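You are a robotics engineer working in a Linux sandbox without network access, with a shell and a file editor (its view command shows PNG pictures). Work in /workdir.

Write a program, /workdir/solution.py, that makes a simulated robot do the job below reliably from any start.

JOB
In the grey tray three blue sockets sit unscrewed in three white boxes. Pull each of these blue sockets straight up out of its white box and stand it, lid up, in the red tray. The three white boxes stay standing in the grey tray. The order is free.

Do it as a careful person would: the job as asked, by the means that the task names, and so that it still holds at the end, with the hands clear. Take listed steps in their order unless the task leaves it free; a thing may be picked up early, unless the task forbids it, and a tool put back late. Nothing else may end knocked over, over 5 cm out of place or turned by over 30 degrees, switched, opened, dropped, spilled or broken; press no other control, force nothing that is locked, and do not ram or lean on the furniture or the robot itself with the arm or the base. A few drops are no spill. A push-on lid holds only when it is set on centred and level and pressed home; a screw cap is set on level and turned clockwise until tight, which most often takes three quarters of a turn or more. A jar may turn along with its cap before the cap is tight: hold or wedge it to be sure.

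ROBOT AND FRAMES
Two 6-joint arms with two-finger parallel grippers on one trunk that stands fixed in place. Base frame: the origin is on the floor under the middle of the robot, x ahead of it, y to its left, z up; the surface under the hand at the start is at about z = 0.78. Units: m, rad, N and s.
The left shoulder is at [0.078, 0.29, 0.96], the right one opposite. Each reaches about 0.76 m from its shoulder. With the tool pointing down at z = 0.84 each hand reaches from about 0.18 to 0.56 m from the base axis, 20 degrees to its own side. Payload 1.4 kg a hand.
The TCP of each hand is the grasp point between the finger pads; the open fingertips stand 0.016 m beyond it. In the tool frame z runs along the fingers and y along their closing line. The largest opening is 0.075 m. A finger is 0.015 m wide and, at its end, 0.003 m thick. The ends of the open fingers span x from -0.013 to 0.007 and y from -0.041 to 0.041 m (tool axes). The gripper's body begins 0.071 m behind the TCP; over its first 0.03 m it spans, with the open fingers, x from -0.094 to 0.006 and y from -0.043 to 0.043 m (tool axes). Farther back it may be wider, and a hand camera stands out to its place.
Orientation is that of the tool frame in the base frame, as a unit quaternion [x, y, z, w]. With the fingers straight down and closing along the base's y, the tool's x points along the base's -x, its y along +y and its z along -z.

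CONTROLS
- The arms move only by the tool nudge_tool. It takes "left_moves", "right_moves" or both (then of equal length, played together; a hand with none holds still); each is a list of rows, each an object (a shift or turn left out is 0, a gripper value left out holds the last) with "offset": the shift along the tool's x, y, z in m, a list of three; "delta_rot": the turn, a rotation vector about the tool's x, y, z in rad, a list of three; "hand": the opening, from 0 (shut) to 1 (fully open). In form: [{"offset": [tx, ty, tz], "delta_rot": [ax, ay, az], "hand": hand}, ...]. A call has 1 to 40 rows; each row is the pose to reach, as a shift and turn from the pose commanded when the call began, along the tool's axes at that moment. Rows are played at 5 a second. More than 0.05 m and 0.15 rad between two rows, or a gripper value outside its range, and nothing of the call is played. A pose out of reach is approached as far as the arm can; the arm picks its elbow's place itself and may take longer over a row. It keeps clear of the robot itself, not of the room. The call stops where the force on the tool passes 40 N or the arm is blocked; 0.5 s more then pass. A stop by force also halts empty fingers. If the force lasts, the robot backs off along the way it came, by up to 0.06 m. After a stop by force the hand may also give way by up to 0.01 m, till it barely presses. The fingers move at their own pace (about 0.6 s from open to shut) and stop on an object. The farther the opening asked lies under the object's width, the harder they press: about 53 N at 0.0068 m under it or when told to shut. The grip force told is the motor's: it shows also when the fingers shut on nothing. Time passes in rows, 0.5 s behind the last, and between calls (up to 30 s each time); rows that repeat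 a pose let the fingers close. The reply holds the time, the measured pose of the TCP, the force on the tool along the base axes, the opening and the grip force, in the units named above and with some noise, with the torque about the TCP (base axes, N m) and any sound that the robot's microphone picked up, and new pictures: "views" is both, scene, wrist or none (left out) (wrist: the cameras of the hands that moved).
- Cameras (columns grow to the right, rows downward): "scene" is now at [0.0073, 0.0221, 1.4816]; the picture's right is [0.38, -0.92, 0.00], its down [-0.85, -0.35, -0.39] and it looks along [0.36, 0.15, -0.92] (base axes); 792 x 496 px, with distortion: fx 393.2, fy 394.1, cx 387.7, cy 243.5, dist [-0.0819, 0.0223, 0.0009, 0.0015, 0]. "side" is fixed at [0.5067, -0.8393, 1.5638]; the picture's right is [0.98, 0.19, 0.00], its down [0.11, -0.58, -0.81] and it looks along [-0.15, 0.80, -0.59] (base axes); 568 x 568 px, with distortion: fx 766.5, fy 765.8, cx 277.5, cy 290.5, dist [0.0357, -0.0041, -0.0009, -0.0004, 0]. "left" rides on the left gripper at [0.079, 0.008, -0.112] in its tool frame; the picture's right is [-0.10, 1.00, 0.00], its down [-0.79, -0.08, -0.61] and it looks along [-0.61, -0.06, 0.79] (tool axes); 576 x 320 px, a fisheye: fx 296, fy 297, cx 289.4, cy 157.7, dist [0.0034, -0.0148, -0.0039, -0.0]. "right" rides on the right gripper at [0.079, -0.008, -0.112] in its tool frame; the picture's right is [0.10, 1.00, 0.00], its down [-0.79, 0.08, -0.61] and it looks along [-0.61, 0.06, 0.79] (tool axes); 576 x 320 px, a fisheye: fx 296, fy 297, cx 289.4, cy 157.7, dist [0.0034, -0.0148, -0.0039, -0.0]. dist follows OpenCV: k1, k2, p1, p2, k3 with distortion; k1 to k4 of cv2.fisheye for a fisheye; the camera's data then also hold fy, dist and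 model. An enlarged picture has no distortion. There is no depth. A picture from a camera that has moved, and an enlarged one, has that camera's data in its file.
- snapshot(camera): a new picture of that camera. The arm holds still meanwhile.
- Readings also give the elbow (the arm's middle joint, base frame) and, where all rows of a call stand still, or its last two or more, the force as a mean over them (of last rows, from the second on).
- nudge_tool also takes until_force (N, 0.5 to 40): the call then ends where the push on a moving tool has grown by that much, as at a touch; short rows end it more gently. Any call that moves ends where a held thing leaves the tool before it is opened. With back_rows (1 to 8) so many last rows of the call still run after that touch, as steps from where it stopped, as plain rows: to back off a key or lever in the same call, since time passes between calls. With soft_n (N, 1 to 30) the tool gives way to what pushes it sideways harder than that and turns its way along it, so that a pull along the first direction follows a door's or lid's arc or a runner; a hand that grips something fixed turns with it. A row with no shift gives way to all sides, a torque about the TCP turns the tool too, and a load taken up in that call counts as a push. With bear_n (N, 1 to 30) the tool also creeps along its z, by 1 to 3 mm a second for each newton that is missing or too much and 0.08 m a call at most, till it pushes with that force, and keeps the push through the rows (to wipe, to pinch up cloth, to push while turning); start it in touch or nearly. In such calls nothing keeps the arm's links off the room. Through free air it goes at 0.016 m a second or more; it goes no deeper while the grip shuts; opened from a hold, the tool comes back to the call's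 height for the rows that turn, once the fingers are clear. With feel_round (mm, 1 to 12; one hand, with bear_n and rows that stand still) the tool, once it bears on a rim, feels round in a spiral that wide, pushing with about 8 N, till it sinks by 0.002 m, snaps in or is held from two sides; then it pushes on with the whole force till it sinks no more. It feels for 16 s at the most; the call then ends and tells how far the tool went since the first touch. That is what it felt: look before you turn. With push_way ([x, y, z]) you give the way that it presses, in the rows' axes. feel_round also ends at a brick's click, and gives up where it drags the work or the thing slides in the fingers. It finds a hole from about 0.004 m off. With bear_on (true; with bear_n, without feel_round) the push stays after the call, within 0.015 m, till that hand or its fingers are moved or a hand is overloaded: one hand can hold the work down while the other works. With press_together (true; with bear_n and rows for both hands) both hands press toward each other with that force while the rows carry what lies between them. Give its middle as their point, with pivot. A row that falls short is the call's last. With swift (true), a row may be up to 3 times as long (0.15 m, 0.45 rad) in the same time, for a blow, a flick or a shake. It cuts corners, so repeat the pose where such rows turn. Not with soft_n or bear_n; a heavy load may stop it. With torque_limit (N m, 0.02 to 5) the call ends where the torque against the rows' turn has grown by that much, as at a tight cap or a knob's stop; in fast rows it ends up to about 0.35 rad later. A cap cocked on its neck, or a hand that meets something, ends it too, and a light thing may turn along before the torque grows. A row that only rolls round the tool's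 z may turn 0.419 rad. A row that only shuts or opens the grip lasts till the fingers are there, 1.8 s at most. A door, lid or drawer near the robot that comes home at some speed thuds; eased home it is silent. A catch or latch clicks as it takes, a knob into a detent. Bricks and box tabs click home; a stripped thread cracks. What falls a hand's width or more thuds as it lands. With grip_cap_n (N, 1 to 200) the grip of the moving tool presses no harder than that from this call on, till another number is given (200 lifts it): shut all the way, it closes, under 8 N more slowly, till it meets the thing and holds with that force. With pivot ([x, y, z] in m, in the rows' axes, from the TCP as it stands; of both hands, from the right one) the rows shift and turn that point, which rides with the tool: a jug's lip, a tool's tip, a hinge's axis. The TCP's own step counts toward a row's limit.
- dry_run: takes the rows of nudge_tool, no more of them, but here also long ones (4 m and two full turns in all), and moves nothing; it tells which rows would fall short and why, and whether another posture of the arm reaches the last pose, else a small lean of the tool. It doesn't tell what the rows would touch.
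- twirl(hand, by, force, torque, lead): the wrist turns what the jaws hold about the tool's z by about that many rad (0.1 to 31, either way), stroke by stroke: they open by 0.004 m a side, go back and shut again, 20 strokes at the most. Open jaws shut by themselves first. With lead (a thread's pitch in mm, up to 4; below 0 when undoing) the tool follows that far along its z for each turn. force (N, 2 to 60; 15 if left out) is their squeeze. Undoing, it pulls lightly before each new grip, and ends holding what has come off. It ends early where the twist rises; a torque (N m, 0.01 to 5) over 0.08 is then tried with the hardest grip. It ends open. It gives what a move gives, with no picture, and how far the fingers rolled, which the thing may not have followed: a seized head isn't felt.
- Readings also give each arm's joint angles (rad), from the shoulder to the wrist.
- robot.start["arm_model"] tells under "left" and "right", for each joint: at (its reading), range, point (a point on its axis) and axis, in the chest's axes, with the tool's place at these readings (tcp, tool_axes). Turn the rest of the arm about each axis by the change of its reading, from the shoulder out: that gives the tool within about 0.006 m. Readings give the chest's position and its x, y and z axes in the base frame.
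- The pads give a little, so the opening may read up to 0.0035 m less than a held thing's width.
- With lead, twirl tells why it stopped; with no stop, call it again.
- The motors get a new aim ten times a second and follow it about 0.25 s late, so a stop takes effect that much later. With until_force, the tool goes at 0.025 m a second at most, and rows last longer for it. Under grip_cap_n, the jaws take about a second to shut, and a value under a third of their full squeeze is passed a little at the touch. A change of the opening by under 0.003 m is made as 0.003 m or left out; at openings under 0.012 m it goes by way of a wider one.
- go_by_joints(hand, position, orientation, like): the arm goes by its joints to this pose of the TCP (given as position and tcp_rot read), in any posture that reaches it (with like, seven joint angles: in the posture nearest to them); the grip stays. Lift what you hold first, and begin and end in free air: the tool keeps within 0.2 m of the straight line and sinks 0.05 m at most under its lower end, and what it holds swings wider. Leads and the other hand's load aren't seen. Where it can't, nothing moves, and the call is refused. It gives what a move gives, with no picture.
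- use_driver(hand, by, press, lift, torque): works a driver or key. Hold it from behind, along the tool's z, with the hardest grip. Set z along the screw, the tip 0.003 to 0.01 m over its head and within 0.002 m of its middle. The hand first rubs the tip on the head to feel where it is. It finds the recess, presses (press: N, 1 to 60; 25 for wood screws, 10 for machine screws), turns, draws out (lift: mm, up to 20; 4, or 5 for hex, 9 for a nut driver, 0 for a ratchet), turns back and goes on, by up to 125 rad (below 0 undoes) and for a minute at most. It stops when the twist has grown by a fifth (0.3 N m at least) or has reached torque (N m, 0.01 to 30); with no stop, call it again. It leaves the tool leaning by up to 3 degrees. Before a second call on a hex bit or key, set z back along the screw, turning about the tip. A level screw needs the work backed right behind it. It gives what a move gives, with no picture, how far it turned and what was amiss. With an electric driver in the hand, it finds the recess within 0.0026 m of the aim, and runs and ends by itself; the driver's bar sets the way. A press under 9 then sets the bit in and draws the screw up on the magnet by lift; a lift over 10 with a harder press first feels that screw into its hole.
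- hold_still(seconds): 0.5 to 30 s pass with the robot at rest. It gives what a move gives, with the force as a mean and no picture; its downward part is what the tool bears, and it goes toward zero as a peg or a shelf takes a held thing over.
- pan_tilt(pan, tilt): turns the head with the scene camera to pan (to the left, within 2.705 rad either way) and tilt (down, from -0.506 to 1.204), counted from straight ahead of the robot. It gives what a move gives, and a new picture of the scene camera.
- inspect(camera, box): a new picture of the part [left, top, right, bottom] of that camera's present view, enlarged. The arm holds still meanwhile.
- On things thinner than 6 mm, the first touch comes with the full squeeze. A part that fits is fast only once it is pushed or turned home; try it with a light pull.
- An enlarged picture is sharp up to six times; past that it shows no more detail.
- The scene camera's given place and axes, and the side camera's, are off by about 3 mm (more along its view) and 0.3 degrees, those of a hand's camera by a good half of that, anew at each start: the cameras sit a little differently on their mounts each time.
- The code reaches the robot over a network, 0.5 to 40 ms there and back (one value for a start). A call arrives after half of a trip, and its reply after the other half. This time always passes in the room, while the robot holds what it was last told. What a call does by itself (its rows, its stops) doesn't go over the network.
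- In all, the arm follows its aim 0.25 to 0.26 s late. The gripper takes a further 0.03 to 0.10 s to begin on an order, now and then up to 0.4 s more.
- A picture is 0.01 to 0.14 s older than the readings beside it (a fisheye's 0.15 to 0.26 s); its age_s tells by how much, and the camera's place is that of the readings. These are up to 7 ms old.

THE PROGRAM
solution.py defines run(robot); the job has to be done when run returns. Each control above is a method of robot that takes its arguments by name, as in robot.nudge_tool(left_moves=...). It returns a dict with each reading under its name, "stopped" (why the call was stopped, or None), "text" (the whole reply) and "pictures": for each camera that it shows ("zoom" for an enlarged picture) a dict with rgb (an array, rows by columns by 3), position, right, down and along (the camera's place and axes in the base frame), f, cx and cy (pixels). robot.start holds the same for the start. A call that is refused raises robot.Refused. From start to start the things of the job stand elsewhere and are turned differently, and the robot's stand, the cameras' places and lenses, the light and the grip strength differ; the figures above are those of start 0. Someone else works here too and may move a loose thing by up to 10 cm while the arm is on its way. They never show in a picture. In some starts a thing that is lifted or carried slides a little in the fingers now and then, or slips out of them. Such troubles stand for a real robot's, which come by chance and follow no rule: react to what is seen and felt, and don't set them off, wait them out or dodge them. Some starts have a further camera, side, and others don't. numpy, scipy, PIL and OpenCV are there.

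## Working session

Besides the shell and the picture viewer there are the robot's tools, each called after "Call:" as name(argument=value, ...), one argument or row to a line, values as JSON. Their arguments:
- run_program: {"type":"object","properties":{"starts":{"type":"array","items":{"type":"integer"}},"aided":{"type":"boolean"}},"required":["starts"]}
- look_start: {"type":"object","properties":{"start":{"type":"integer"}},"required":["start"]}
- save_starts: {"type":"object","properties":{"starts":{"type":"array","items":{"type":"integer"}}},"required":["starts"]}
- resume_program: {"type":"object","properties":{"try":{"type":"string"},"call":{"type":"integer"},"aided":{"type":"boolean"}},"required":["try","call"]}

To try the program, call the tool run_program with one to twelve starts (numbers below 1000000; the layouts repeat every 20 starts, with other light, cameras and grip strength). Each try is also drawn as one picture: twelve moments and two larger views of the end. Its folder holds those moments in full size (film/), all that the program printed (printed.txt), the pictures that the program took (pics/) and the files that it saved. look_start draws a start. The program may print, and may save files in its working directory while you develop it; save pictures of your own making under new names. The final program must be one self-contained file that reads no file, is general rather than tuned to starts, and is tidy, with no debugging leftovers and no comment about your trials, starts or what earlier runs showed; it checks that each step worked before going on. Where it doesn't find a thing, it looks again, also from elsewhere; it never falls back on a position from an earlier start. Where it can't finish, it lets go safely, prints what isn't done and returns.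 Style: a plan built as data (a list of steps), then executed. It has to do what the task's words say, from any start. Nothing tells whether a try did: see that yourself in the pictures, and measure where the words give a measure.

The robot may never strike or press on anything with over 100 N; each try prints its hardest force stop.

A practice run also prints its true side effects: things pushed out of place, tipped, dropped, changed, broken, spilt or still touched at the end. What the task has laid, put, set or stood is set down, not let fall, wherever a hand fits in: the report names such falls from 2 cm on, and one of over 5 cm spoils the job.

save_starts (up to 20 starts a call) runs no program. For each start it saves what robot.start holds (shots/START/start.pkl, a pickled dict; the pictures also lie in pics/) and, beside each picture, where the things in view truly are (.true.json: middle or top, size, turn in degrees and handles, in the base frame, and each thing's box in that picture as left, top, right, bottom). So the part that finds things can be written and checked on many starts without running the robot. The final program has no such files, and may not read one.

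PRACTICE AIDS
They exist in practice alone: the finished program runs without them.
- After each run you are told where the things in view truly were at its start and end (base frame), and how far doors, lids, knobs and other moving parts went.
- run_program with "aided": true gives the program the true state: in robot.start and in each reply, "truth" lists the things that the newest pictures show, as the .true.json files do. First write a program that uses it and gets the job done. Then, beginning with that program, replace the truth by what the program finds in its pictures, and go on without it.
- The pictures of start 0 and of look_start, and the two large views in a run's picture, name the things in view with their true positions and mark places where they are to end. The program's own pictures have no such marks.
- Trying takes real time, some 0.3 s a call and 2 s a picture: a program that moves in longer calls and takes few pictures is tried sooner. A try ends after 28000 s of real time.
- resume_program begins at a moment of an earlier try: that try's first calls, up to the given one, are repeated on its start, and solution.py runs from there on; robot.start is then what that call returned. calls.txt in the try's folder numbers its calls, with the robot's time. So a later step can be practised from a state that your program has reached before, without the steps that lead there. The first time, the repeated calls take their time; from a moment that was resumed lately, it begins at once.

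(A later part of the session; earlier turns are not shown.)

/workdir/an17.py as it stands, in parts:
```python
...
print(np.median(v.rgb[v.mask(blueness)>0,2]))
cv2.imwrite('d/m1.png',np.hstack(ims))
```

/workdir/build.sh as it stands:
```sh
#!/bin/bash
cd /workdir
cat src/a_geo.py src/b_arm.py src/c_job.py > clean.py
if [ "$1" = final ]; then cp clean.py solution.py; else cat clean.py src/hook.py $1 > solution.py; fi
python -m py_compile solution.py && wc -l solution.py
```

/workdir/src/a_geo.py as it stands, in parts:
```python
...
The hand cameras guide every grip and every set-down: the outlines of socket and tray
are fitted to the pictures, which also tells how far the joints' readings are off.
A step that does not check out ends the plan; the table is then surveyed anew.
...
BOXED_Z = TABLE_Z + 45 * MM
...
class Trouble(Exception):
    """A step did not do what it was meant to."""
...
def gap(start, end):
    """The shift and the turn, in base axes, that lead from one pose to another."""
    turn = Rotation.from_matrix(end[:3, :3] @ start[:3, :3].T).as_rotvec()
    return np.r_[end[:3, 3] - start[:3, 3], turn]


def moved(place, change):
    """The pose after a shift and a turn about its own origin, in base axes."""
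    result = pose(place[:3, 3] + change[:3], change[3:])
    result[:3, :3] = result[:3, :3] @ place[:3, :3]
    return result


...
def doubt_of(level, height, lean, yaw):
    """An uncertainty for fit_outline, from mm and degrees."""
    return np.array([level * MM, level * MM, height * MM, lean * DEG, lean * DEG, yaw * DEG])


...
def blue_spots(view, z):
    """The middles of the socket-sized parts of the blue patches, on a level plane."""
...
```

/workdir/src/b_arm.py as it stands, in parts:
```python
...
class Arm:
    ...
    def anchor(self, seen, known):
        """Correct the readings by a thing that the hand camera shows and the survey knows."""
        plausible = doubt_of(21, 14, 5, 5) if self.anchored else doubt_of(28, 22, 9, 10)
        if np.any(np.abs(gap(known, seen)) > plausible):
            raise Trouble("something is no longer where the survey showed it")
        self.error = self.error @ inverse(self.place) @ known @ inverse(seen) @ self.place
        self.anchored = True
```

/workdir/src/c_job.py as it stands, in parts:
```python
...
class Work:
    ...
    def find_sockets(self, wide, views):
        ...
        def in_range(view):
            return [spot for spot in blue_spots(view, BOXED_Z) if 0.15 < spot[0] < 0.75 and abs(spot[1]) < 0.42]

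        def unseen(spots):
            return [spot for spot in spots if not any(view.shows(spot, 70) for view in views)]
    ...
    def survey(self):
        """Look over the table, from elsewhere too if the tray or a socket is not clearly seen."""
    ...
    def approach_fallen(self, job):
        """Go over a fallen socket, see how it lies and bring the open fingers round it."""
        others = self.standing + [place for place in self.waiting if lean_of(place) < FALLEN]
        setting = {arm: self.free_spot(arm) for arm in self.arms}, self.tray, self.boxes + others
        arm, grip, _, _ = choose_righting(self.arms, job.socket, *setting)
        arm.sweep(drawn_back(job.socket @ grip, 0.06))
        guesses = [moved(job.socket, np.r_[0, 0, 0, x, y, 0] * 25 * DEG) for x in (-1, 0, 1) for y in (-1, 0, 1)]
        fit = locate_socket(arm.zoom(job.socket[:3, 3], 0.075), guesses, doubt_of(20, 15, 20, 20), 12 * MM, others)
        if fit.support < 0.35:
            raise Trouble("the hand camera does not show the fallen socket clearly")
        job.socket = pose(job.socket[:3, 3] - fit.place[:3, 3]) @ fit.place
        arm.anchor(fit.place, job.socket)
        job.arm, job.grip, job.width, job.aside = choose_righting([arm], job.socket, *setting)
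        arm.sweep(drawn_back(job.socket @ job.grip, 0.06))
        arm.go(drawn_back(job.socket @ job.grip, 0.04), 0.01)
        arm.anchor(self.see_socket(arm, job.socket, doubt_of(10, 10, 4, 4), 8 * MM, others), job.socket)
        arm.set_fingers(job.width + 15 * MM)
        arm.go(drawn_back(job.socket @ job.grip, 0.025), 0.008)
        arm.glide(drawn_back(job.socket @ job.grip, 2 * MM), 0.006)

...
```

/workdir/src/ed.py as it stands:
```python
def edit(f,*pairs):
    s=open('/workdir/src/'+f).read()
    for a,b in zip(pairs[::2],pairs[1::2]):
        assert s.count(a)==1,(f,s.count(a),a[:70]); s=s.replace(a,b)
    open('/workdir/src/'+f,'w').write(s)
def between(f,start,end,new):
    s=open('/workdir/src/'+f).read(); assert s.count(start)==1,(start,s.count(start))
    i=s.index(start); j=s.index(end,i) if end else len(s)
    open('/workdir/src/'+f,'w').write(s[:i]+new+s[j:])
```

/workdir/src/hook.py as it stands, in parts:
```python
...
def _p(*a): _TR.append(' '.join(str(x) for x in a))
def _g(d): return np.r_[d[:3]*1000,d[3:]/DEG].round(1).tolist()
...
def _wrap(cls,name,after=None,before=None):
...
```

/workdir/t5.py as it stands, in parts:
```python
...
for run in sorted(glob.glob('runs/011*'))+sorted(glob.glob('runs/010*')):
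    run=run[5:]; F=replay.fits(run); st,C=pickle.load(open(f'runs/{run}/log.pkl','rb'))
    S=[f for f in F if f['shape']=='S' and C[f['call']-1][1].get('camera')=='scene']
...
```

Call:
run_program(
  starts=[121,122,123,124,125,126],
)

```text
start 121: the program ran to its end; ended at 400 s after 249 calls; force stops 0; side effects: none; picture: runs/015_start121/film.png
truly, at the start (base frame, m): lidded socket middle [0.489, 0.094, 0.819], turned -90.0 degrees; red reject tray top [0.355, 0.173, 0.783], turned 100.0 degrees; lidded socket middle [0.566, 0.013, 0.819], turned -90.0 degrees; lidded socket middle [0.566, 0.167, 0.819], turned -90.0 degrees; red reject tray middle [0.355, 0.173, 0.795], turned 100.0 degrees; socket lid middle [0.487, 0.094, 0.836], turned to -0.0 degrees (shut 0.0, open 115.0); socket box middle [0.488, 0.09, 0.804], turned -90.0 degrees; socket lid middle [0.564, 0.167, 0.836], turned to -0.0 degrees (shut 0.0, open 115.0); socket box middle [0.565, 0.165, 0.804], turned -90.0 degrees; grey parts tray middle [0.53, 0.09, 0.787], turned -90.0 degrees; socket lid middle [0.564, 0.013, 0.836], turned to -0.0 degrees (shut 0.0, open 115.0); socket box middle [0.565, 0.015, 0.804], turned -90.0 degrees; cross-head screwdriver middle [0.62, 0.434, 0.792], turned -96.0 degrees; parts scale tare button middle [0.589, -0.32, 0.799], slid to -0.0 (shut 0.0, open 0.002)
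truly, at the end (base frame, m): lidded socket middle [0.325, 0.17, 0.801], turned 69.0 degrees; red reject tray top [0.343, 0.17, 0.783], turned 104.0 degrees; lidded socket middle [0.357, 0.224, 0.801], turned -166.0 degrees; lidded socket middle [0.378, 0.129, 0.801], turned -76.0 degrees; socket lid middle [0.356, 0.226, 0.818], turned to -0.0 degrees (shut 0.0, open 115.0); socket lid middle [0.327, 0.169, 0.818], turned to -0.0 degrees (shut 0.0, open 115.0); red reject tray middle [0.343, 0.17, 0.795], turned 104.0 degrees; socket lid middle [0.376, 0.128, 0.818], turned to -0.0 degrees (shut 0.0, open 115.0); parts scale tare button middle [0.589, -0.32, 0.799], slid to -0.0 (shut 0.0, open 0.002); socket box middle [0.488, 0.09, 0.804], turned -90.0 degrees; socket box middle [0.565, 0.165, 0.804], turned -90.0 degrees; cross-head screwdriver middle [0.62, 0.434, 0.792], turned -96.0 degrees; grey parts tray middle [0.53, 0.09, 0.787], turned -90.0 degrees; parts scale middle [0.675, -0.265, 0.789], turned -90.0 degrees; bin for finished sockets middle [0.68, -0.455, 0.842], turned -90.0 degrees
truly, parts that move: socket lid turns from 0 (shut) to 115 (open) degrees: -0 at the start, -0 to -0 on the way, -0 at the end; socket lid turns from 0 (shut) to 115 (open) degrees: -0 at the start, -0 to -0 on the way, -0 at the end; socket lid turns from 0 (shut) to 115 (open) degrees: -0 at the start, -0 to -0 on the way, -0 at the end; parts scale tare button slides from 0 (shut) to 2 (open) mm: -0 at the start, -0 to -0 on the way, -0 at the end; gasket carton right flap turns from -90 (shut) to 0 (open) degrees: 0 at the start, 0 to 0 on the way, 0 at the end; gasket carton front flap turns from -90 (shut) to 8 (open) degrees: 8 at the start, 8 to 8 on the way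, 8 at the end; socket lid turns from 0 (shut) to 115 (open) degrees: -0 at the start, -0 to -0 on the way, -0 at the end; socket lid turns from 0 (shut) to 115 (open) degrees: -0 at the start, -0 to -0 on the way, -0 at the end
Looking again: injected slip.
Looking again: something is no longer where the survey showed it.
Looking again: something is no longer where the survey showed it.
Looking again: the hand camera does not show the socket where it should be.
Looking again: something is no longer where the survey showed it.
Done: the 3 sockets stand in the red tray.

start 122: the program ran to its end; ended at 429 s after 178 calls; force stops 0; side effects: socket tipped; lidded socket was let fall 4 cm into its place; picture: runs/015_start122/film.png
truly, at the start (base frame, m): lidded socket middle [0.439, 0.094, 0.819], turned -90.0 degrees; red reject tray top [0.318, 0.041, 0.783], turned 93.0 degrees; lidded socket middle [0.516, 0.013, 0.819], turned -90.0 degrees; lidded socket middle [0.516, 0.167, 0.819], turned -90.0 degrees; socket lid middle [0.437, 0.094, 0.836], turned to -0.0 degrees (shut 0.0, open 115.0); socket lid middle [0.514, 0.167, 0.836], turned to -0.0 degrees (shut 0.0, open 115.0); socket box middle [0.438, 0.09, 0.804], turned -90.0 degrees; red reject tray middle [0.318, 0.041, 0.795], turned 93.0 degrees; socket box middle [0.515, 0.165, 0.804], turned -90.0 degrees; grey parts tray middle [0.48, 0.09, 0.787], turned -90.0 degrees; socket lid middle [0.514, 0.013, 0.836], turned to -0.0 degrees (shut 0.0, open 115.0); socket box middle [0.515, 0.015, 0.804], turned -90.0 degrees; cross-head screwdriver middle [0.57, 0.434, 0.792], turned -96.0 degrees; gasket carton front flap middle [0.678, 0.373, 0.858], turned to 8.0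 degrees (shut -90.0, open 8.0); gasket carton right flap middle [0.715, 0.301, 0.855], turned to 0.0 degrees (shut -90.0, open 0.0); parts scale tare button middle [0.539, -0.32, 0.799], slid to -0.0 (shut 0.0, open 0.002)
truly, at the end (base frame, m): lidded socket middle [0.345, -0.005, 0.801], turned -87.0 degrees; red reject tray top [0.318, 0.041, 0.783], turned 93.0 degrees; lidded socket middle [0.34, 0.089, 0.801], turned -88.0 degrees; lidded socket middle [0.447, 0.184, 0.803], turned 82.0 degrees; parts scale tare button middle [0.539, -0.32, 0.799], slid to -0.0 (shut 0.0, open 0.002); cross-head screwdriver middle [0.57, 0.434, 0.792], turned -96.0 degrees; socket lid middle [0.445, 0.184, 0.786], turned to -0.0 degrees (shut 0.0, open 115.0); screw middle [0.581, 0.571, 0.824], turned 91.0 degrees; socket lid middle [0.338, 0.089, 0.818], turned to -0.0 degrees (shut 0.0, open 115.0); bin for finished sockets middle [0.63, -0.455, 0.842], turned -90.0 degrees; screw middle [0.581, 0.574, 0.786], turned -96.0 degrees; socket box middle [0.515, 0.165, 0.804], turned -90.0 degrees; socket lid middle [0.601, 0.562, 0.805], turned to -0.0 degrees (shut 0.0, open 115.0); gasket middle [0.6, 0.574, 0.805], turned -99.0 degrees; lidded socket middle [0.599, 0.579, 0.805], turned -105.0 degrees; screw middle [0.619, 0.574, 0.824], turned -96.0 degrees
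truly, parts that move: socket lid turns from 0 (shut) to 115 (open) degrees: -0 at the start, -0 to -0 on the way, -0 at the end; socket lid turns from 0 (shut) to 115 (open) degrees: -0 at the start, -0 to -0 on the way, -0 at the end; socket lid turns from 0 (shut) to 115 (open) degrees: -0 at the start, -0 to -0 on the way, -0 at the end; gasket carton front flap turns from -90 (shut) to 8 (open) degrees: 8 at the start, 8 to 8 on the way, 8 at the end; gasket carton right flap turns from -90 (shut) to 0 (open) degrees: 0 at the start, 0 to 0 on the way, 0 at the end; parts scale tare button slides from 0 (shut) to 2 (open) mm: -0 at the start, -0 to -0 on the way, -0 at the end; socket lid turns from 0 (shut) to 115 (open) degrees: -0 at the start, -0 to -0 on the way, -0 at the end; socket lid turns from 0 (shut) to 115 (open) degrees: -0 at the start, -0 to -0 on the way, -0 at the end
Looking again: injected slip.
Looking again: the hand camera does not show the fallen socket clearly.
Looking again: the hand camera does not show the fallen socket clearly.
Looking again: the hand camera does not show the fallen socket clearly.
Looking again: the hand camera does not show the fallen socket clearly.
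Not done: 1 of the 3 sockets do not stand in the red tray.

start 123: the program ran to its end; ended at 289 s after 136 calls; force stops 0; side effects: socket tipped; socket was dropped, not set down; lidded socket was let fall 5 cm into its place; picture: runs/015_start123/film.png
truly, at the start (base frame, m): lidded socket middle [0.439, -0.006, 0.819], turned -90.0 degrees; red reject tray top [0.303, -0.047, 0.783], turned -73.0 degrees; lidded socket middle [0.516, -0.087, 0.819], turned -90.0 degrees; lidded socket middle [0.516, 0.067, 0.819], turned -90.0 degrees; socket lid middle [0.437, -0.006, 0.836], turned to -0.0 degrees (shut 0.0, open 115.0); socket box middle [0.438, -0.01, 0.804], turned -90.0 degrees; socket lid middle [0.514, 0.067, 0.836], turned to -0.0 degrees (shut 0.0, open 115.0); red reject tray middle [0.303, -0.047, 0.795], turned -73.0 degrees; socket box middle [0.515, 0.065, 0.804], turned -90.0 degrees; grey parts tray middle [0.48, -0.01, 0.787], turned -90.0 degrees; socket lid middle [0.514, -0.087, 0.836], turned to -0.0 degrees (shut 0.0, open 115.0); socket box middle [0.515, -0.085, 0.804], turned -90.0 degrees; cross-head screwdriver middle [0.57, 0.334, 0.792], turned -96.0 degrees; gasket carton front flap middle [0.678, 0.273, 0.858], turned to 8.0 degrees (shut -90.0, open 8.0); parts scale tare button middle [0.539, -0.42, 0.799], slid to -0.0 (shut 0.0, open 0.002); gasket carton right flap middle [0.715, 0.201, 0.855], turned to 0.0 degrees (shut -90.0, open 0.0)
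truly, at the end (base frame, m): lidded socket middle [0.34, -0.087, 0.801], turned -72.0 degrees; red reject tray top [0.302, -0.048, 0.783], turned -72.0 degrees; lidded socket middle [0.311, 0.007, 0.801], turned -73.0 degrees; lidded socket middle [0.369, 0.043, 0.802], turned -43.0 degrees; socket lid middle [0.338, -0.088, 0.818], turned to -0.0 degrees (shut 0.0, open 115.0); parts scale tare button middle [0.539, -0.42, 0.799], slid to -0.0 (shut 0.0, open 0.002); cross-head screwdriver middle [0.57, 0.334, 0.792], turned -96.0 degrees; red reject tray middle [0.302, -0.048, 0.795], turned -72.0 degrees; socket lid middle [0.358, 0.031, 0.806], turned to -0.0 degrees (shut 0.0, open 115.0); socket lid middle [0.309, 0.007, 0.818], turned to -0.0 degrees (shut 0.0, open 115.0); screw middle [0.581, 0.471, 0.824], turned 91.0 degrees; socket box middle [0.515, -0.085, 0.804], turned -90.0 degrees; screw middle [0.581, 0.474, 0.786], turned -96.0 degrees; socket box middle [0.515, 0.065, 0.804], turned -90.0 degrees; parts scale middle [0.625, -0.365, 0.789], turned -90.0 degrees; socket lid middle [0.601, 0.462, 0.805], turned to -0.0 degrees (shut 0.0, open 115.0)
truly, parts that move: socket lid turns from 0 (shut) to 115 (open) degrees: -0 at the start, -0 to -0 on the way, -0 at the end; socket lid turns from 0 (shut) to 115 (open) degrees: -0 at the start, -0 to -0 on the way, -0 at the end; socket lid turns from 0 (shut) to 115 (open) degrees: -0 at the start, -0 to -0 on the way, -0 at the end; gasket carton front flap turns from -90 (shut) to 8 (open) degrees: 8 at the start, 8 to 8 on the way, 8 at the end; parts scale tare button slides from 0 (shut) to 2 (open) mm: -0 at the start, -0 to -0 on the way, -0 at the end; gasket carton right flap turns from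 -90 (shut) to 0 (open) degrees: 0 at the start, 0 to 0 on the way, 0 at the end; socket lid turns from 0 (shut) to 115 (open) degrees: -0 at the start, -0 to -0 on the way, -0 at the end; socket lid turns from 0 (shut) to 115 (open) degrees: -0 at the start, -0 to -0 on the way, -0 at the end
Looking again: injected slip.
Looking again: something is no longer where the survey showed it.
Looking again: something is no longer where the survey showed it.
Looking again: something is no longer where the survey showed it.
Looking again: something is no longer where the survey showed it.
Not done: 1 of the 3 sockets do not stand in the red tray.

start 124: the program ran to its end; ended at 202 s after 133 calls; force stops 0; side effects: none; picture: runs/015_start124/film.png
truly, at the start (base frame, m): lidded socket middle [0.439, 0.044, 0.819], turned -90.0 degrees; red reject tray top [0.297, 0.11, 0.783], turned -83.0 degrees; lidded socket middle [0.516, -0.037, 0.819], turned -90.0 degrees; lidded socket middle [0.516, 0.117, 0.819], turned -90.0 degrees; red reject tray middle [0.297, 0.11, 0.795], turned -83.0 degrees; socket lid middle [0.437, 0.044, 0.836], turned to -0.0 degrees (shut 0.0, open 115.0); socket lid middle [0.514, 0.117, 0.836], turned to -0.0 degrees (shut 0.0, open 115.0); socket box middle [0.438, 0.04, 0.804], turned -90.0 degrees; socket box middle [0.515, 0.115, 0.804], turned -90.0 degrees; socket lid middle [0.514, -0.037, 0.836], turned to -0.0 degrees (shut 0.0, open 115.0); grey parts tray middle [0.48, 0.04, 0.787], turned -90.0 degrees; socket box middle [0.515, -0.035, 0.804], turned -90.0 degrees; cross-head screwdriver middle [0.57, 0.384, 0.792], turned -96.0 degrees; gasket carton front flap middle [0.678, 0.323, 0.858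], turned to 8.0 degrees (shut -90.0, open 8.0); gasket carton right flap middle [0.715, 0.251, 0.855], turned to 0.0 degrees (shut -90.0, open 0.0); socket lid middle [0.601, 0.512, 0.805], turned to -0.0 degrees (shut 0.0, open 115.0)
truly, at the end (base frame, m): lidded socket middle [0.325, 0.065, 0.801], turned -82.0 degrees; red reject tray top [0.293, 0.11, 0.783], turned -83.0 degrees; lidded socket middle [0.278, 0.107, 0.801], turned -50.0 degrees; lidded socket middle [0.31, 0.162, 0.801], turned -83.0 degrees; socket lid middle [0.308, 0.161, 0.818], turned to -0.0 degrees (shut 0.0, open 115.0); socket lid middle [0.277, 0.106, 0.818], turned to -0.0 degrees (shut 0.0, open 115.0); red reject tray middle [0.293, 0.11, 0.795], turned -83.0 degrees; parts scale tare button middle [0.539, -0.37, 0.799], slid to -0.0 (shut 0.0, open 0.002); socket lid middle [0.323, 0.065, 0.818], turned to -0.0 degrees (shut 0.0, open 115.0); cross-head screwdriver middle [0.57, 0.384, 0.792], turned -96.0 degrees; socket box middle [0.515, 0.115, 0.804], turned -90.0 degrees; socket box middle [0.438, 0.041, 0.804], turned -90.0 degrees; parts scale middle [0.625, -0.315, 0.789], turned -90.0 degrees; grey parts tray middle [0.48, 0.04, 0.787], turned -90.0 degrees; socket lid middle [0.601, 0.512, 0.805], turned to -0.0 degrees (shut 0.0, open 115.0); socket box middle [0.515, -0.035, 0.804], turned -90.0 degrees
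truly, parts that move: socket lid turns from 0 (shut) to 115 (open) degrees: -0 at the start, -0 to -0 on the way, -0 at the end; socket lid turns from 0 (shut) to 115 (open) degrees: -0 at the start, -0 to -0 on the way, -0 at the end; socket lid turns from 0 (shut) to 115 (open) degrees: -0 at the start, -0 to -0 on the way, -0 at the end; gasket carton front flap turns from -90 (shut) to 8 (open) degrees: 8 at the start, 8 to 8 on the way, 8 at the end; gasket carton right flap turns from -90 (shut) to 0 (open) degrees: 0 at the start, 0 to 0 on the way, 0 at the end; socket lid turns from 0 (shut) to 115 (open) degrees: -0 at the start, -0 to -0 on the way, -0 at the end; parts scale tare button slides from 0 (shut) to 2 (open) mm: -0 at the start, -0 to -0 on the way, -0 at the end; socket lid turns from 0 (shut) to 115 (open) degrees: -0 at the start, -0 to -0 on the way, -0 at the end
Looking again: injected slip.
Done: the 3 sockets stand in the red tray.

start 125: the program ran to its end; ended at 265 s after 163 calls; force stops 0; side effects: none; picture: runs/015_start125/film.png
truly, at the start (base frame, m): lidded socket middle [0.539, 0.094, 0.819], turned -90.0 degrees; red reject tray top [0.382, -0.023, 0.783], turned 86.0 degrees; lidded socket middle [0.616, 0.013, 0.819], turned -90.0 degrees; lidded socket middle [0.616, 0.167, 0.819], turned -90.0 degrees; red reject tray middle [0.382, -0.023, 0.795], turned 86.0 degrees; socket lid middle [0.537, 0.094, 0.836], turned to -0.0 degrees (shut 0.0, open 115.0); socket box middle [0.538, 0.09, 0.804], turned -90.0 degrees; socket lid middle [0.614, 0.167, 0.836], turned to -0.0 degrees (shut 0.0, open 115.0); grey parts tray middle [0.58, 0.09, 0.787], turned -90.0 degrees; socket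 box middle [0.615, 0.165, 0.804], turned -90.0 degrees; socket lid middle [0.614, 0.013, 0.836], turned to -0.0 degrees (shut 0.0, open 115.0); socket box middle [0.615, 0.015, 0.804], turned -90.0 degrees
truly, at the end (base frame, m): lidded socket middle [0.401, 0.025, 0.801], turned -91.0 degrees; red reject tray top [0.376, -0.024, 0.783], turned 89.0 degrees; lidded socket middle [0.4, -0.073, 0.801], turned -90.0 degrees; lidded socket middle [0.359, -0.022, 0.801], turned -121.0 degrees; socket lid middle [0.398, -0.073, 0.818], turned to -0.0 degrees (shut 0.0, open 115.0); socket lid middle [0.358, -0.021, 0.818], turned to -0.0 degrees (shut 0.0, open 115.0); socket lid middle [0.399, 0.025, 0.818], turned to -0.0 degrees (shut 0.0, open 115.0); red reject tray middle [0.376, -0.024, 0.795], turned 89.0 degrees; socket box middle [0.538, 0.091, 0.804], turned -90.0 degrees; parts scale tare button middle [0.639, -0.32, 0.799], slid to -0.0 (shut 0.0, open 0.002); socket box middle [0.615, 0.165, 0.804], turned -90.0 degrees; cross-head screwdriver middle [0.67, 0.434, 0.792], turned -96.0 degrees; grey parts tray middle [0.58, 0.09, 0.787], turned -90.0 degrees
truly, parts that move: socket lid turns from 0 (shut) to 115 (open) degrees: -0 at the start, -0 to -0 on the way, -0 at the end; socket lid turns from 0 (shut) to 115 (open) degrees: -0 at the start, -0 to -0 on the way, -0 at the end; socket lid turns from 0 (shut) to 115 (open) degrees: -0 at the start, -0 to -0 on the way, -0 at the end; parts scale tare button slides from 0 (shut) to 2 (open) mm: -0 at the start, -0 to -0 on the way, -0 at the end; gasket carton right flap turns from -90 (shut) to 0 (open) degrees: 0 at the start, 0 to 0 on the way, 0 at the end; gasket carton front flap turns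 from -90 (shut) to 8 (open) degrees: 8 at the start, 8 to 8 on the way, 8 at the end; socket lid turns from 0 (shut) to 115 (open) degrees: -0 at the start, -0 to -0 on the way, -0 at the end; socket lid turns from 0 (shut) to 115 (open) degrees: -0 at the start, -0 to -0 on the way, -0 at the end
Looking again: injected slip.
Done: the 3 sockets stand in the red tray.

start 126: the program ran to its end; ended at 199 s after 133 calls; force stops 0; side effects: none; picture: runs/015_start126/film.png
truly, at the start (base frame, m): lidded socket middle [0.439, 0.044, 0.819], turned -90.0 degrees; red reject tray top [0.314, 0.116, 0.783], turned 86.0 degrees; lidded socket middle [0.516, -0.037, 0.819], turned -90.0 degrees; lidded socket middle [0.516, 0.117, 0.819], turned -90.0 degrees; socket lid middle [0.437, 0.044, 0.836], turned to -0.0 degrees (shut 0.0, open 115.0); red reject tray middle [0.314, 0.116, 0.795], turned 86.0 degrees; socket box middle [0.438, 0.04, 0.804], turned -90.0 degrees; socket lid middle [0.514, -0.037, 0.836], turned to -0.0 degrees (shut 0.0, open 115.0); grey parts tray middle [0.48, 0.04, 0.787], turned -90.0 degrees; socket box middle [0.515, -0.035, 0.804], turned -90.0 degrees; socket lid middle [0.514, 0.117, 0.836], turned to -0.0 degrees (shut 0.0, open 115.0); socket box middle [0.515, 0.115, 0.804], turned -90.0 degrees; cross-head screwdriver middle [0.57, 0.384, 0.792], turned -96.0 degrees; parts scale tare button middle [0.539, -0.37, 0.799], slid to -0.0 (shut 0.0, open 0.002); gasket carton front flap middle [0.678, 0.323, 0.858], turned to 8.0 degrees (shut -90.0, open 8.0)
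truly, at the end (base frame, m): lidded socket middle [0.339, 0.162, 0.801], turned -97.0 degrees; red reject tray top [0.309, 0.117, 0.783], turned 83.0 degrees; lidded socket middle [0.326, 0.065, 0.801], turned -96.0 degrees; lidded socket middle [0.293, 0.119, 0.801], turned -130.0 degrees; socket lid middle [0.337, 0.162, 0.818], turned to -0.0 degrees (shut 0.0, open 115.0); socket lid middle [0.291, 0.12, 0.818], turned to -0.0 degrees (shut 0.0, open 115.0); red reject tray middle [0.309, 0.117, 0.795], turned 83.0 degrees; socket lid middle [0.324, 0.065, 0.818], turned to -0.0 degrees (shut 0.0, open 115.0); parts scale tare button middle [0.539, -0.37, 0.799], slid to -0.0 (shut 0.0, open 0.002); cross-head screwdriver middle [0.57, 0.384, 0.792], turned -96.0 degrees; socket box middle [0.515, 0.115, 0.804], turned -90.0 degrees; socket box middle [0.439, 0.041, 0.804], turned -90.0 degrees; grey parts tray middle [0.48, 0.04, 0.787], turned -90.0 degrees; parts scale middle [0.625, -0.315, 0.789], turned -90.0 degrees; socket lid middle [0.601, 0.512, 0.805], turned to -0.0 degrees (shut 0.0, open 115.0); gasket carton front flap middle [0.678, 0.323, 0.858], turned to 8.0 degrees (shut -90.0, open 8.0)
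truly, parts that move: socket lid turns from 0 (shut) to 115 (open) degrees: -0 at the start, -0 to -0 on the way, -0 at the end; socket lid turns from 0 (shut) to 115 (open) degrees: -0 at the start, -0 to -0 on the way, -0 at the end; socket lid turns from 0 (shut) to 115 (open) degrees: -0 at the start, -0 to -0 on the way, -0 at the end; parts scale tare button slides from 0 (shut) to 2 (open) mm: -0 at the start, -0 to -0 on the way, -0 at the end; gasket carton front flap turns from -90 (shut) to 8 (open) degrees: 8 at the start, 8 to 8 on the way, 8 at the end; socket lid turns from 0 (shut) to 115 (open) degrees: -0 at the start, -0 to -0 on the way, -0 at the end; gasket carton right flap turns from -90 (shut) to 0 (open) degrees: 0 at the start, 0 to 0 on the way, 0 at the end; socket lid turns from 0 (shut) to 115 (open) degrees: -0 at the start, -0 to -0 on the way, -0 at the end
Looking again: injected slip.
Done: the 3 sockets stand in the red tray.
```

```bash
cd /workdir && for s in 121 122 123; do echo == $s; sed -n '/INJECT/,$p' runs/015_start$s/trace.txt | grep -E 'PRINT|righting|locate|survey|anchor|APPROACH|SET_ASIDE' | cut -c1-210 | head -$([ $s = 121 ] && echo 42 || echo 18); done
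```

```text
== 121
PRINT Looking again: injected slip.
  locate 31 0.98 [381.7 147.7 803 14.2 'lean67'] [-0.89 -0.21  0.4 ]
  locate 31 0.98 [381.6 147.7 804 14.2 'lean67'] [-0.89 -0.21  0.4 ]
survey tray [354.2 178.3 810 100.2] waiting [[564.3 173.0 825 -0.0] [564.7 18.4 825 0.2] [379.7 146.9 807 14.2 'lean67']] standing []
APPROACH_FALLEN call 31 
  righting [379.7 146.9 807 14.2 'lean67'] [-0.89 -0.21  0.4 ] left 0.0505 pick 13 27 [0.44 0.1 -0.89] end -90 40 [-0.0 0.64 -0.77] [460.0 340.0 804 -90.0] [-0.  0.  1.]
  locate 35 1.0 [381.0 148.9 806 12.2 'lean69'] [-0.91 -0.22  0.36]
  anchor [1.3 2.0 -0.9 0.0 0.0 0.0] E [3.7 -0.3 -5.1 2.4 -2.9 -2.8]
  righting [379.7 146.9 807 12.2 'lean69'] [-0.91 -0.22  0.36] left 0.0505 pick 13 29 [0.47 0.12 -0.87] end -90 40 [-0.0 0.64 -0.77] [460.0 340.0 804 -90.0] [-0.  0.  1.]
  anchor [-0.1 -0.1 -0.8 0.1 0.0 -0.1] E [3.3 -0.1 -5.8 2.4 -2.9 -2.9]
SET_ASIDE call 48 
survey tray [341.8 174.9 810 104.4] waiting [[452.1 345.8 807 -92.0] [564.3 173.0 825 -0.0] [564.7 18.4 825 0.2]] standing []
APPROACH call 61 
PRINT Looking again: something is no longer where the survey showed it.
survey tray [341.8 174.9 810 104.4] waiting [[452.1 345.9 807 -92.0] [564.3 173.0 825 -0.0] [564.8 18.4 825 0.2]] standing []
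APPROACH call 71 
PRINT Looking again: something is no longer where the survey showed it.
survey tray [341.8 174.9 810 104.4] waiting [[452.1 345.8 807 -92.0] [564.3 173.0 825 -0.1] [564.7 18.4 825 0.2]] standing []
APPROACH call 81 
  anchor [-2.2 -4.3 -0.1 -0.8 0.1 -0.3] E [1.5 3.3 -4.8 1.6 -3.1 -2.8]
  anchor [0.8 4.5 0.9 1.2 -0.9 -0.3] E [1.9 0.3 -4.5 2.4 -1.9 -3.5]
survey tray [341.9 174.9 810 104.4] waiting [[452.1 345.9 807 -92.0] [564.8 18.5 825 0.1]] standing [[-48.4 -23.2 -3 -90.1]]
APPROACH call 116 
  anchor [1.8 -0.6 -2.8 -0.3 0.0 -0.3] E [1.4 0.3 -7.7 1.9 -1.9 -3.5]
  anchor [-3.2 -7.6 -3.0 -0.4 -0.1 -0.3] E [4.2 5.3 -13.9 1.7 -1.5 -3.7]
survey tray [342.0 174.9 810 104.3] waiting [[452.0 345.8 807 -92.1]] standing [[50.4 -26.9 -3 -179.9] [-48.4 -23.3 -3 89.9]]
APPROACH call 183 
PRINT Looking again: the hand camera does not show the socket where it should be.
survey tray [341.4 174.5 810 104.3] waiting [[509.3 419.8 807 -88.0]] standing [[50.2 -26.9 -3 -180.0] [-48.6 -23.4 -3 90.1]]
APPROACH call 197 
PRINT Looking again: something is no longer where the survey showed it.
survey tray [341.4 174.5 810 104.3] waiting [[509.3 419.8 807 -88.1]] standing [[50.2 -26.9 -3 179.8] [-48.6 -23.3 -3 90.1]]
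APPROACH call 212 
  anchor [3.9 -1.1 6.7 -2.2 5.0 0.6] E [6.7 -4.6 -8.1 -3.3 -0.7 -1.7]
  anchor [-3.7 11.3 4.7 1.7 -0.1 -0.1] E [-1.3 -6.8 -1.2 -2.3 -2.0 -2.1]
survey tray [341.9 174.9 810 104.3] waiting [] standing [[50.4 -27.0 -3 179.8] [4.3 16.4 -3 55.3] [-48.4 -23.3 -3 -90.0]]
PRINT Done: the 3 sockets stand in the red tray.
== 122
PRINT Looking again: injected slip.
  locate 101 0.36 [442.0 187.3 797 -1.3 'lean161'] [-0.33  0.01 -0.94]
  locate 101 0.57 [445.9 187.5 795 -7.8 'lean180'] [ 0.    0.01 -1.  ]
  locate 106 0.36 [441.2 186.1 797 -2.1 'lean161'] [-0.33  0.01 -0.94]
  locate 106 0.53 [443.9 186.0 797 -7.7 'lean179'] [-0.01  0.01 -1.  ]
  locate 108 0.39 [442.0 187.8 799 -0.7 'lean161'] [-0.33  0.01 -0.94]
  locate 108 0.61 [445.9 188.0 797 -8.0 'lean180'] [ 0.01  0.   -1.  ]
survey tray [315.5 43.8 810 93.4] waiting [[447.0 188.5 795 -8.0 'lean180']] standing [[47.2 -25.0 -3 -91.3] [-48.0 -23.5 -3 -90.4]]
APPROACH_FALLEN call 108 
  righting [447.0 188.5 795 -8.0 'lean180'] [ 0.01  0.   -1.  ] left 0.035500000000000004 pick -8 50 [0.76 -0.1 -0.64] end 120 45 [0.35 -0.61 -0.71] [460.0 340.0 806 -60.0 'lean85'] [ 0.5  -0.86  0.09]
  locate 112 0.29 [445.2 186.6 793 -8.2 'lean180'] [-0.  0. -1.]
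PRINT Looking again: the hand camera does not show the fallen socket clearly.
  locate 119 0.37 [442.0 187.2 797 -1.3 'lean161'] [-0.33  0.01 -0.94]
  locate 119 0.57 [445.7 187.5 795 -7.8 'lean179'] [ 0.    0.01 -1.  ]
  locate 124 0.37 [440.8 185.9 798 -1.6 'lean161'] [-0.33  0.01 -0.94]
  locate 124 0.55 [444.5 186.2 796 -7.7 'lean179'] [-0.01  0.01 -1.  ]
  locate 126 0.39 [442.2 187.7 799 -0.9 'lean161'] [-0.33  0.01 -0.94]
  locate 126 0.61 [446.1 188.0 797 -8.0 'lean179'] [ 0.01  0.01 -1.  ]
== 123
PRINT Looking again: injected slip.
  locate 100 0.79 [362.4 42.2 798 45.8 'lean67'] [-0.63 -0.67  0.39]
  locate 100 0.8 [362.0 42.2 799 45.7 'lean67'] [-0.63 -0.68  0.39]
survey tray [295.9 -44.7 810 107.8] waiting [[357.9 41.6 807 45.7 'lean67']] standing [[49.6 -25.7 -3 -90.9] [-49.6 -24.2 -3 -89.8]]
APPROACH_FALLEN call 100 
  righting [357.9 41.6 807 45.7 'lean67'] [-0.63 -0.68  0.39] left 0.0505 pick -133 17 [0.19 0.22 -0.96] end 0 50 [0.77 -0.0 -0.64] [460.0 300.0 804 -180.0] [0. 0. 1.]
  locate 104 0.61 [381.0 20.6 807 58.2 'lean70'] [-0.68 -0.65  0.34]
PRINT Looking again: something is no longer where the survey showed it.
  locate 109 0.79 [362.3 42.2 798 46.1 'lean67'] [-0.63 -0.67  0.39]
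  locate 109 0.79 [361.9 42.2 799 46.0 'lean67'] [-0.63 -0.68  0.39]
survey tray [295.9 -44.7 810 107.8] waiting [[357.9 41.7 807 46.0 'lean67']] standing [[49.6 -25.7 -3 -90.8] [-49.6 -24.2 -3 -89.8]]
APPROACH_FALLEN call 109 
  righting [357.9 41.7 807 46.0 'lean67'] [-0.63 -0.68  0.39] left 0.0505 pick -133 17 [0.2 0.22 -0.96] end 0 50 [0.77 -0.0 -0.64] [460.0 300.0 804 -180.0] [0. 0. 1.]
  locate 113 0.67 [381.3 22.2 808 60.3 'lean72'] [-0.69 -0.66  0.3 ]
PRINT Looking again: something is no longer where the survey showed it.
  locate 118 0.79 [362.5 42.2 798 45.8 'lean67'] [-0.63 -0.67  0.39]
  locate 118 0.8 [362.3 42.2 798 45.6 'lean67'] [-0.63 -0.67  0.39]
survey tray [295.9 -44.7 810 107.8] waiting [[357.9 41.6 807 45.6 'lean67']] standing [[49.6 -25.7 -3 -90.9] [-49.6 -24.2 -3 -89.8]]
```

```bash
cd /workdir && sed -n '/APPROACH_FALLEN/,/APPROACH call 81/p' runs/015_start121/trace.txt | cut -c1-150 | sed -n '5,48p' | grep -v survey; sed -n '/APPROACH call 183/,/APPROACH call 197/p' runs/015_start121/trace.txt | cut -c1-150; cat > pics.py <<'E'
import pickle,sys,cv2,numpy as np
# pics.py run:call,call ... -> d/m1.png
ims=[]
for a in sys.argv[1:]:
    run,cs=a.split(':'); st,calls=pickle.load(open(f'runs/{run}/log.pkl','rb'))
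    for c in cs.split(','):
        i=next(i for i in range(int(c)-1,len(calls)) if isinstance(calls[i][2],dict) and calls[i][2].get('pictures'))
        im=list(calls[i][2]['pictures'].values())[0]['rgb'][...,::-1]
        im=cv2.resize(im,(500,int(500*im.shape[0]/im.shape[1])),interpolation=cv2.INTER_AREA); im=np.pad(im,((0,315-im.shape[0]),(0,0),(0,0)))
        cv2.putText(im,f'{run[-4:]} {i+1}',(4,16),0,.55,(0,255,255),1); ims.append(im)
while len(ims)%3: ims.append(ims[0]*0)
cv2.imwrite('d/m1.png',np.vstack([np.hstack(ims[i:i+3]) for i in range(0,len(ims),3)]))
E
python pics.py 015_start121:35,41,47,63,185,186 015_start122:112 015_start123:104 015_start121:193
```

```text
  locate 35 1.0 [381.0 148.9 806 12.2 'lean69'] [-0.91 -0.22  0.36]
  anchor [1.3 2.0 -0.9 0.0 0.0 0.0] E [3.7 -0.3 -5.1 2.4 -2.9 -2.8]
   !! 36 dry_run None {'every row is in reach': ''}
   !! 37 dry_run None {'every row is in reach': ''}
  righting [379.7 146.9 807 12.2 'lean69'] [-0.91 -0.22  0.36] left 0.0505 pick 13 29 [0.47 0.12 -0.87] end -90 40 [-0.0 0.64 -0.77] [460.0 340.0 804 
  glide 39 l [-0.6 -0.0 -0.2 0.1 0.1 -0.0]
  see_socket 40 [1.0 0.94 1.0 0.94] [-0.1 -0.1 -0.8 0.1 0.0 -0.1] tip [30.4  0.  34.8]
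  anchor [-0.1 -0.1 -0.8 0.1 0.0 -0.1] E [3.3 -0.1 -5.8 2.4 -2.9 -2.9]
  fingers 0.066 0.065 0.1 fr [[-2.0 -0.0 -2.0 0.0 -2.0 -3.0] [6.0 10.0 6.0 5.0 6.0 5.0]]
  glide 42 l [-0.2 -0.4 0.0 -0.1 0.1 0.1]
  glide 43 l [0.6 0.5 0.3 -0.0 -0.3 0.1]
GRIP call 43 'left' 'tilt' 40 'yaw' 180
  see_socket 44 [0.87 0.81 0.73 0.5] [-1.1 -1.5 -0.9 -0.2 1.7 0.1] tip [1.9 0.9 1.4]
  trim x 1 [1.1 -1.2 0.6 -0.2 -0.1 -0.0]
  fingers 0 0.0491 60.2 fr [[-2.0 -1.0 -2.0 -0.0 -2.0 -2.0] [6.0 10.0 6.0 5.0 6.0 5.0]]
PULL call 46 
  shade 39
  glide 47 l [0.8 -0.3 1.6 -0.1 -0.2 0.1]
  see_socket 48 [0.68 0.58 0.64 0.18] [-0.7 1.3 -0.4 0.1 0.0 -0.1] tip [-0.5  0.   0.5]
SET_ASIDE call 48 
  glide 49 l [0.1 -0.2 0.4 0.0 0.1 0.1]
  glide 51 l [0.5 0.3 0.1 0.1 0.0 -0.1]
  glide 52 l [-0.9 -0.7 -5.3 -0.6 0.0 0.4]
  fingers 0.075 0.0749 0.0 fr [[-2.0 0.0 -2.0 0.0 0.0 1.0] [6.0 12.0 6.0 6.0 7.0 4.0]]
  fingers 0.075 0.0749 0.1 fr [[-2.0 0.0 -3.0 0.0 0.0 1.0] [6.0 12.0 7.0 6.0 7.0 4.0]]
BACKOFF 55 False
  fingers 0.075 0.0749 0.0 fr [[-2.0 -0.0 -2.0 1.0 0.0 1.0] [6.0 13.0 6.0 6.0 7.0 4.0]]
APPROACH call 61 
   !! 62 dry_run None {'every row is in reach': ''}
  glide 63 l [1.2 0.2 0.9 0.1 -0.3 -0.3]
  see_socket 65 [1.13 0.96 1.13 0.95] [0.4 0.1 0.7 -0.1 -0.1 0.2] tip [-17.6  -8.5  52. ]
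BACKOFF 65 False
  fingers 0.075 0.0749 0.2 fr [[-0.0 -0.0 -1.0 0.0 1.0 1.0] [6.0 12.0 7.0 6.0 7.0 6.0]]
APPROACH call 71 
   !! 72 dry_run None {'every row is in reach': ''}
  glide 73 l [1.8 -0.5 0.8 0.0 -0.1 -0.0]
  see_socket 75 [1.13 0.96 1.12 0.95] [0.4 0.3 0.9 -0.1 -0.1 0.2] tip [-18.1  -9.2  52.5]
BACKOFF 75 False
  fingers 0.075 0.0749 0.1 fr [[1.0 2.0 -3.0 2.0 1.0 2.0] [5.0 13.0 8.0 6.0 7.0 6.0]]
APPROACH call 183 
   !! 184 dry_run None {'every row is in reach': ''}
  glide 185 l [-0.2 0.1 -0.6 0.3 0.1 -0.1]
PRINT Looking again: the hand camera does not show the socket where it should be.
BACKOFF 187 False
  fingers 0.075 0.0749 0.0 fr [[-2.0 -1.0 -2.0 -1.0 -2.0 -0.0] [7.0 10.0 7.0 7.0 6.0 5.0]]
survey tray [341.4 174.5 810 104.3] waiting [[509.3 419.8 807 -88.0]] standing [[50.2 -26.9 -3 -180.0] [-48.6 -23.4 -3 90.1]]
APPROACH call 197 Traceback (most recent call last):
  File "/workdir/pics.py", line 9, in <module>
    im=cv2.resize(im,(500,int(500*im.shape[0]/im.shape[1])),interpolation=cv2.INTER_AREA); im=np.pad(im,((0,315-im.shape[0]),(0,0),(0,0)))
                                                                                              ~~~~~~^^^^^^^^^^^^^^^^^^^^^^^^^^^^^^^^^^^^^^
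    pad_width = _as_pairs(pad_width, array.ndim, as_index=True)
    raise ValueError("index can't contain negative values")
ValueError: index can't contain negative values
```

View /workdir/d/m1.png

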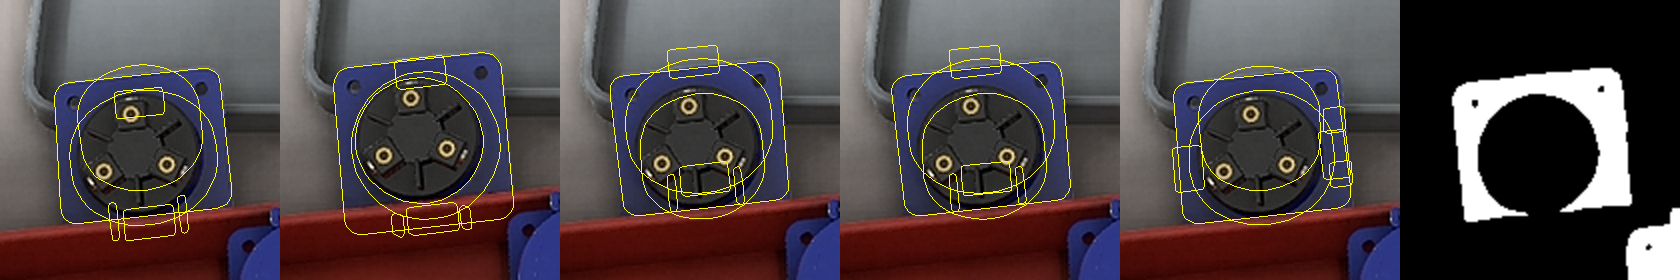

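```bash
cd /workdir && sed -i 's/im=cv2.resize(im,(500,int(500\*im.shape\[0\]\/im.shape\[1\])),interpolation=cv2.INTER_AREA); im=np.pad(im,((0,315-im.shape\[0\]),(0,0),(0,0)))/k=min(500\/im.shape[1],315\/im.shape[0]); im=cv2.resize(im,None,fx=k,fy=k,interpolation=cv2.INTER_AREA); im=np.pad(im,((0,316-im.shape[0]),(0,501-im.shape[1]),(0,0)))/' pics.py && python pics.py 015_start121:35,44,48,64,186,187 015_start122:112 015_start123:104 015_start121:192; grep -E '^ ?(18[0-9]|19[0-2])\b' runs/015_start121/calls.txt | cut -c1-110
```

```text
180 277.7 s nudge_tool
181 282.9 s nudge_tool
182 283.9 s pan_tilt
183 284.2 s inspect
184 287.6 s dry_run
185 292.6 s nudge_tool
186 292.6 s snapshot
187 292.7 s inspect
188 295.7 s nudge_tool
189 296.8 s nudge_tool
190 301.8 s nudge_tool
191 302.8 s pan_tilt
192 303.0 s inspect
```

View /workdir/d/m1.png

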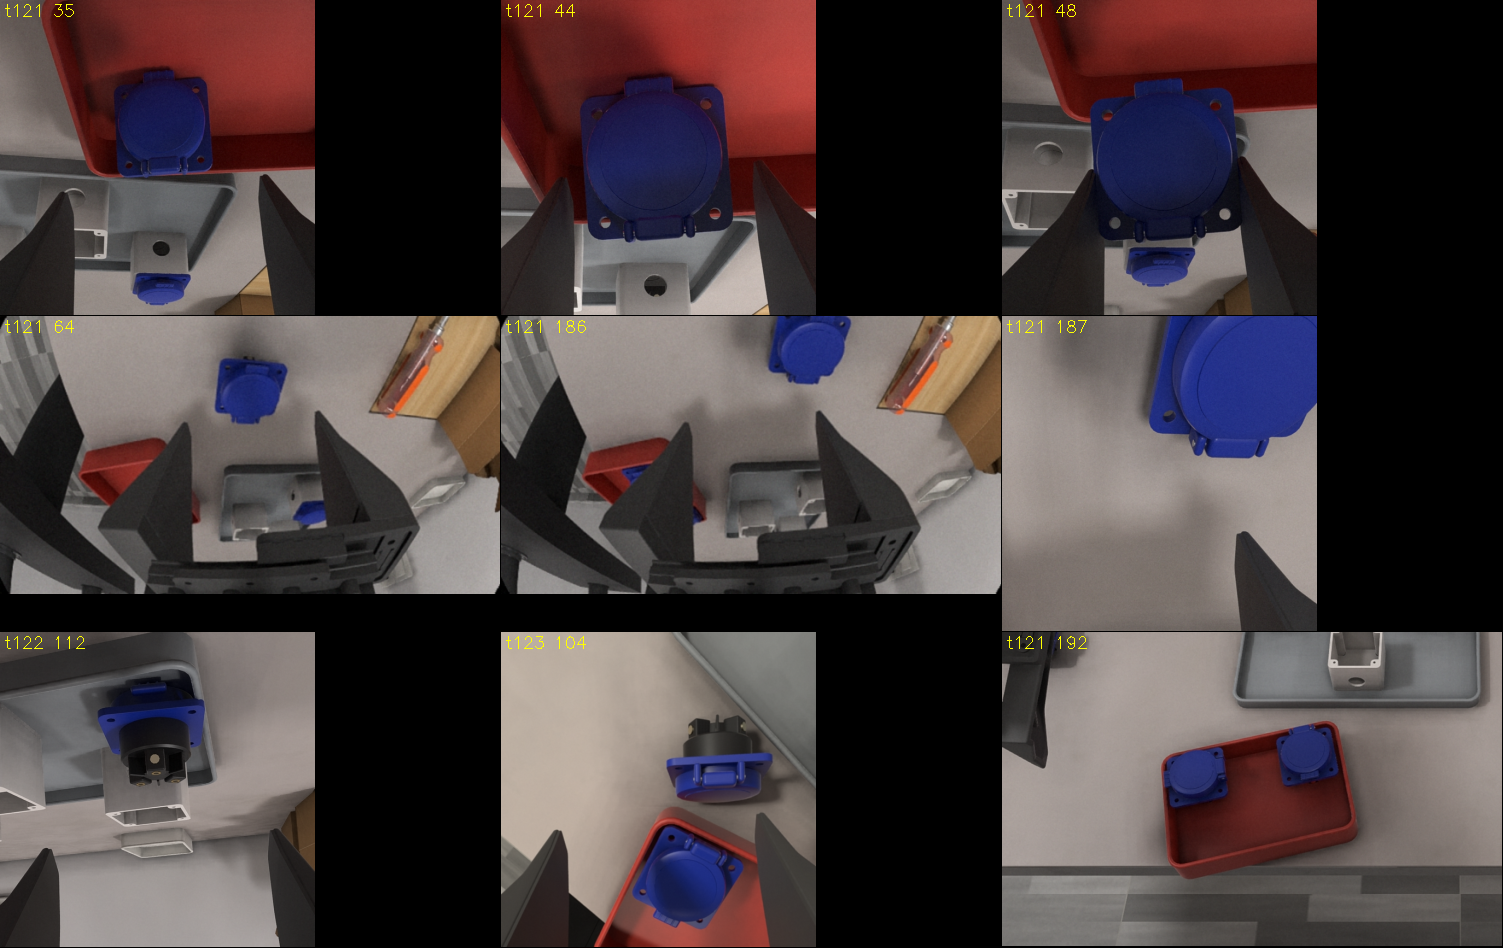

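```bash
cd /workdir/src && python - <<'E'
from ed import *
edit('b_arm.py','''        """Correct the readings by a thing that the hand camera shows and the survey knows."""
        plausible = doubt_of(21, 14, 5, 5) if self.anchored else doubt_of(28, 22, 9, 10)
        if np.any(np.abs(gap(known, seen)) > plausible):
''','''        """Correct the readings by a thing that the hand camera shows and the survey knows.

        A large correction is believed only at first, or after a new survey.
        """
        plausible = doubt_of(21, 14, 5, 5) if self.anchored else doubt_of(30, 22, 10, 13)
        if np.any(np.abs(gap(known, seen)) > plausible):
            self.anchored = False
''')
edit('c_job.py','if fit.support < 0.35:\n            raise Trouble("the hand camera does not show the fallen','if fit.support < 0.2:\n            raise Trouble("the hand camera does not show the fallen',
'''            return [spot for spot in blue_spots(view, BOXED_Z) if 0.15 < spot[0] < 0.75 and abs(spot[1]) < 0.42]
''','''            return [spot for spot in blue_spots(view, BOXED_Z)
                    if 0.15 < spot[0] < 0.75 and abs(spot[1]) < 0.46 - 0.7 * max(spot[0] - 0.5, 0)]
''')
E
cat > x3.py <<'E'

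# ---- stale tray / socket positions (development only)
import random
_rnd=random.Random(0)
_state=dict(n=0,left=0)
def _seed(robot): return int(sum(abs(v) for v in robot.start['pictures']['scene']['position'])*1e6)%9973
def _shift(P):
    a=_rnd.uniform(0,6.28); r=_rnd.uniform(.015,.1); d=np.array([r*np.cos(a),r*np.sin(a),0,0,0,_rnd.uniform(-.3,.3)]); d[0]=np.clip(d[0],-.03,.06)
    _p('INJECT stale',_g(d)); return moved(P,d)
def _c(s,job):
    if _state['n']==_state['job'] and _state['left']: _state['left']-=1; s.tray=_shift(s.tray)
_wrap(Work,'approach',before=lambda s,job:_state.update(n=_state['n']+1))
_wrap(Work,'carry',before=_c)
_run0=_run
def _run(robot):
    _rnd.seed(_seed(robot))
    _state.update(job=_rnd.choice([1,2,3]),left=_rnd.choice([1,2]))
    _run0(robot)
E
cd .. && ./build.sh src/x3.py
```

```text
1436 solution.py
```

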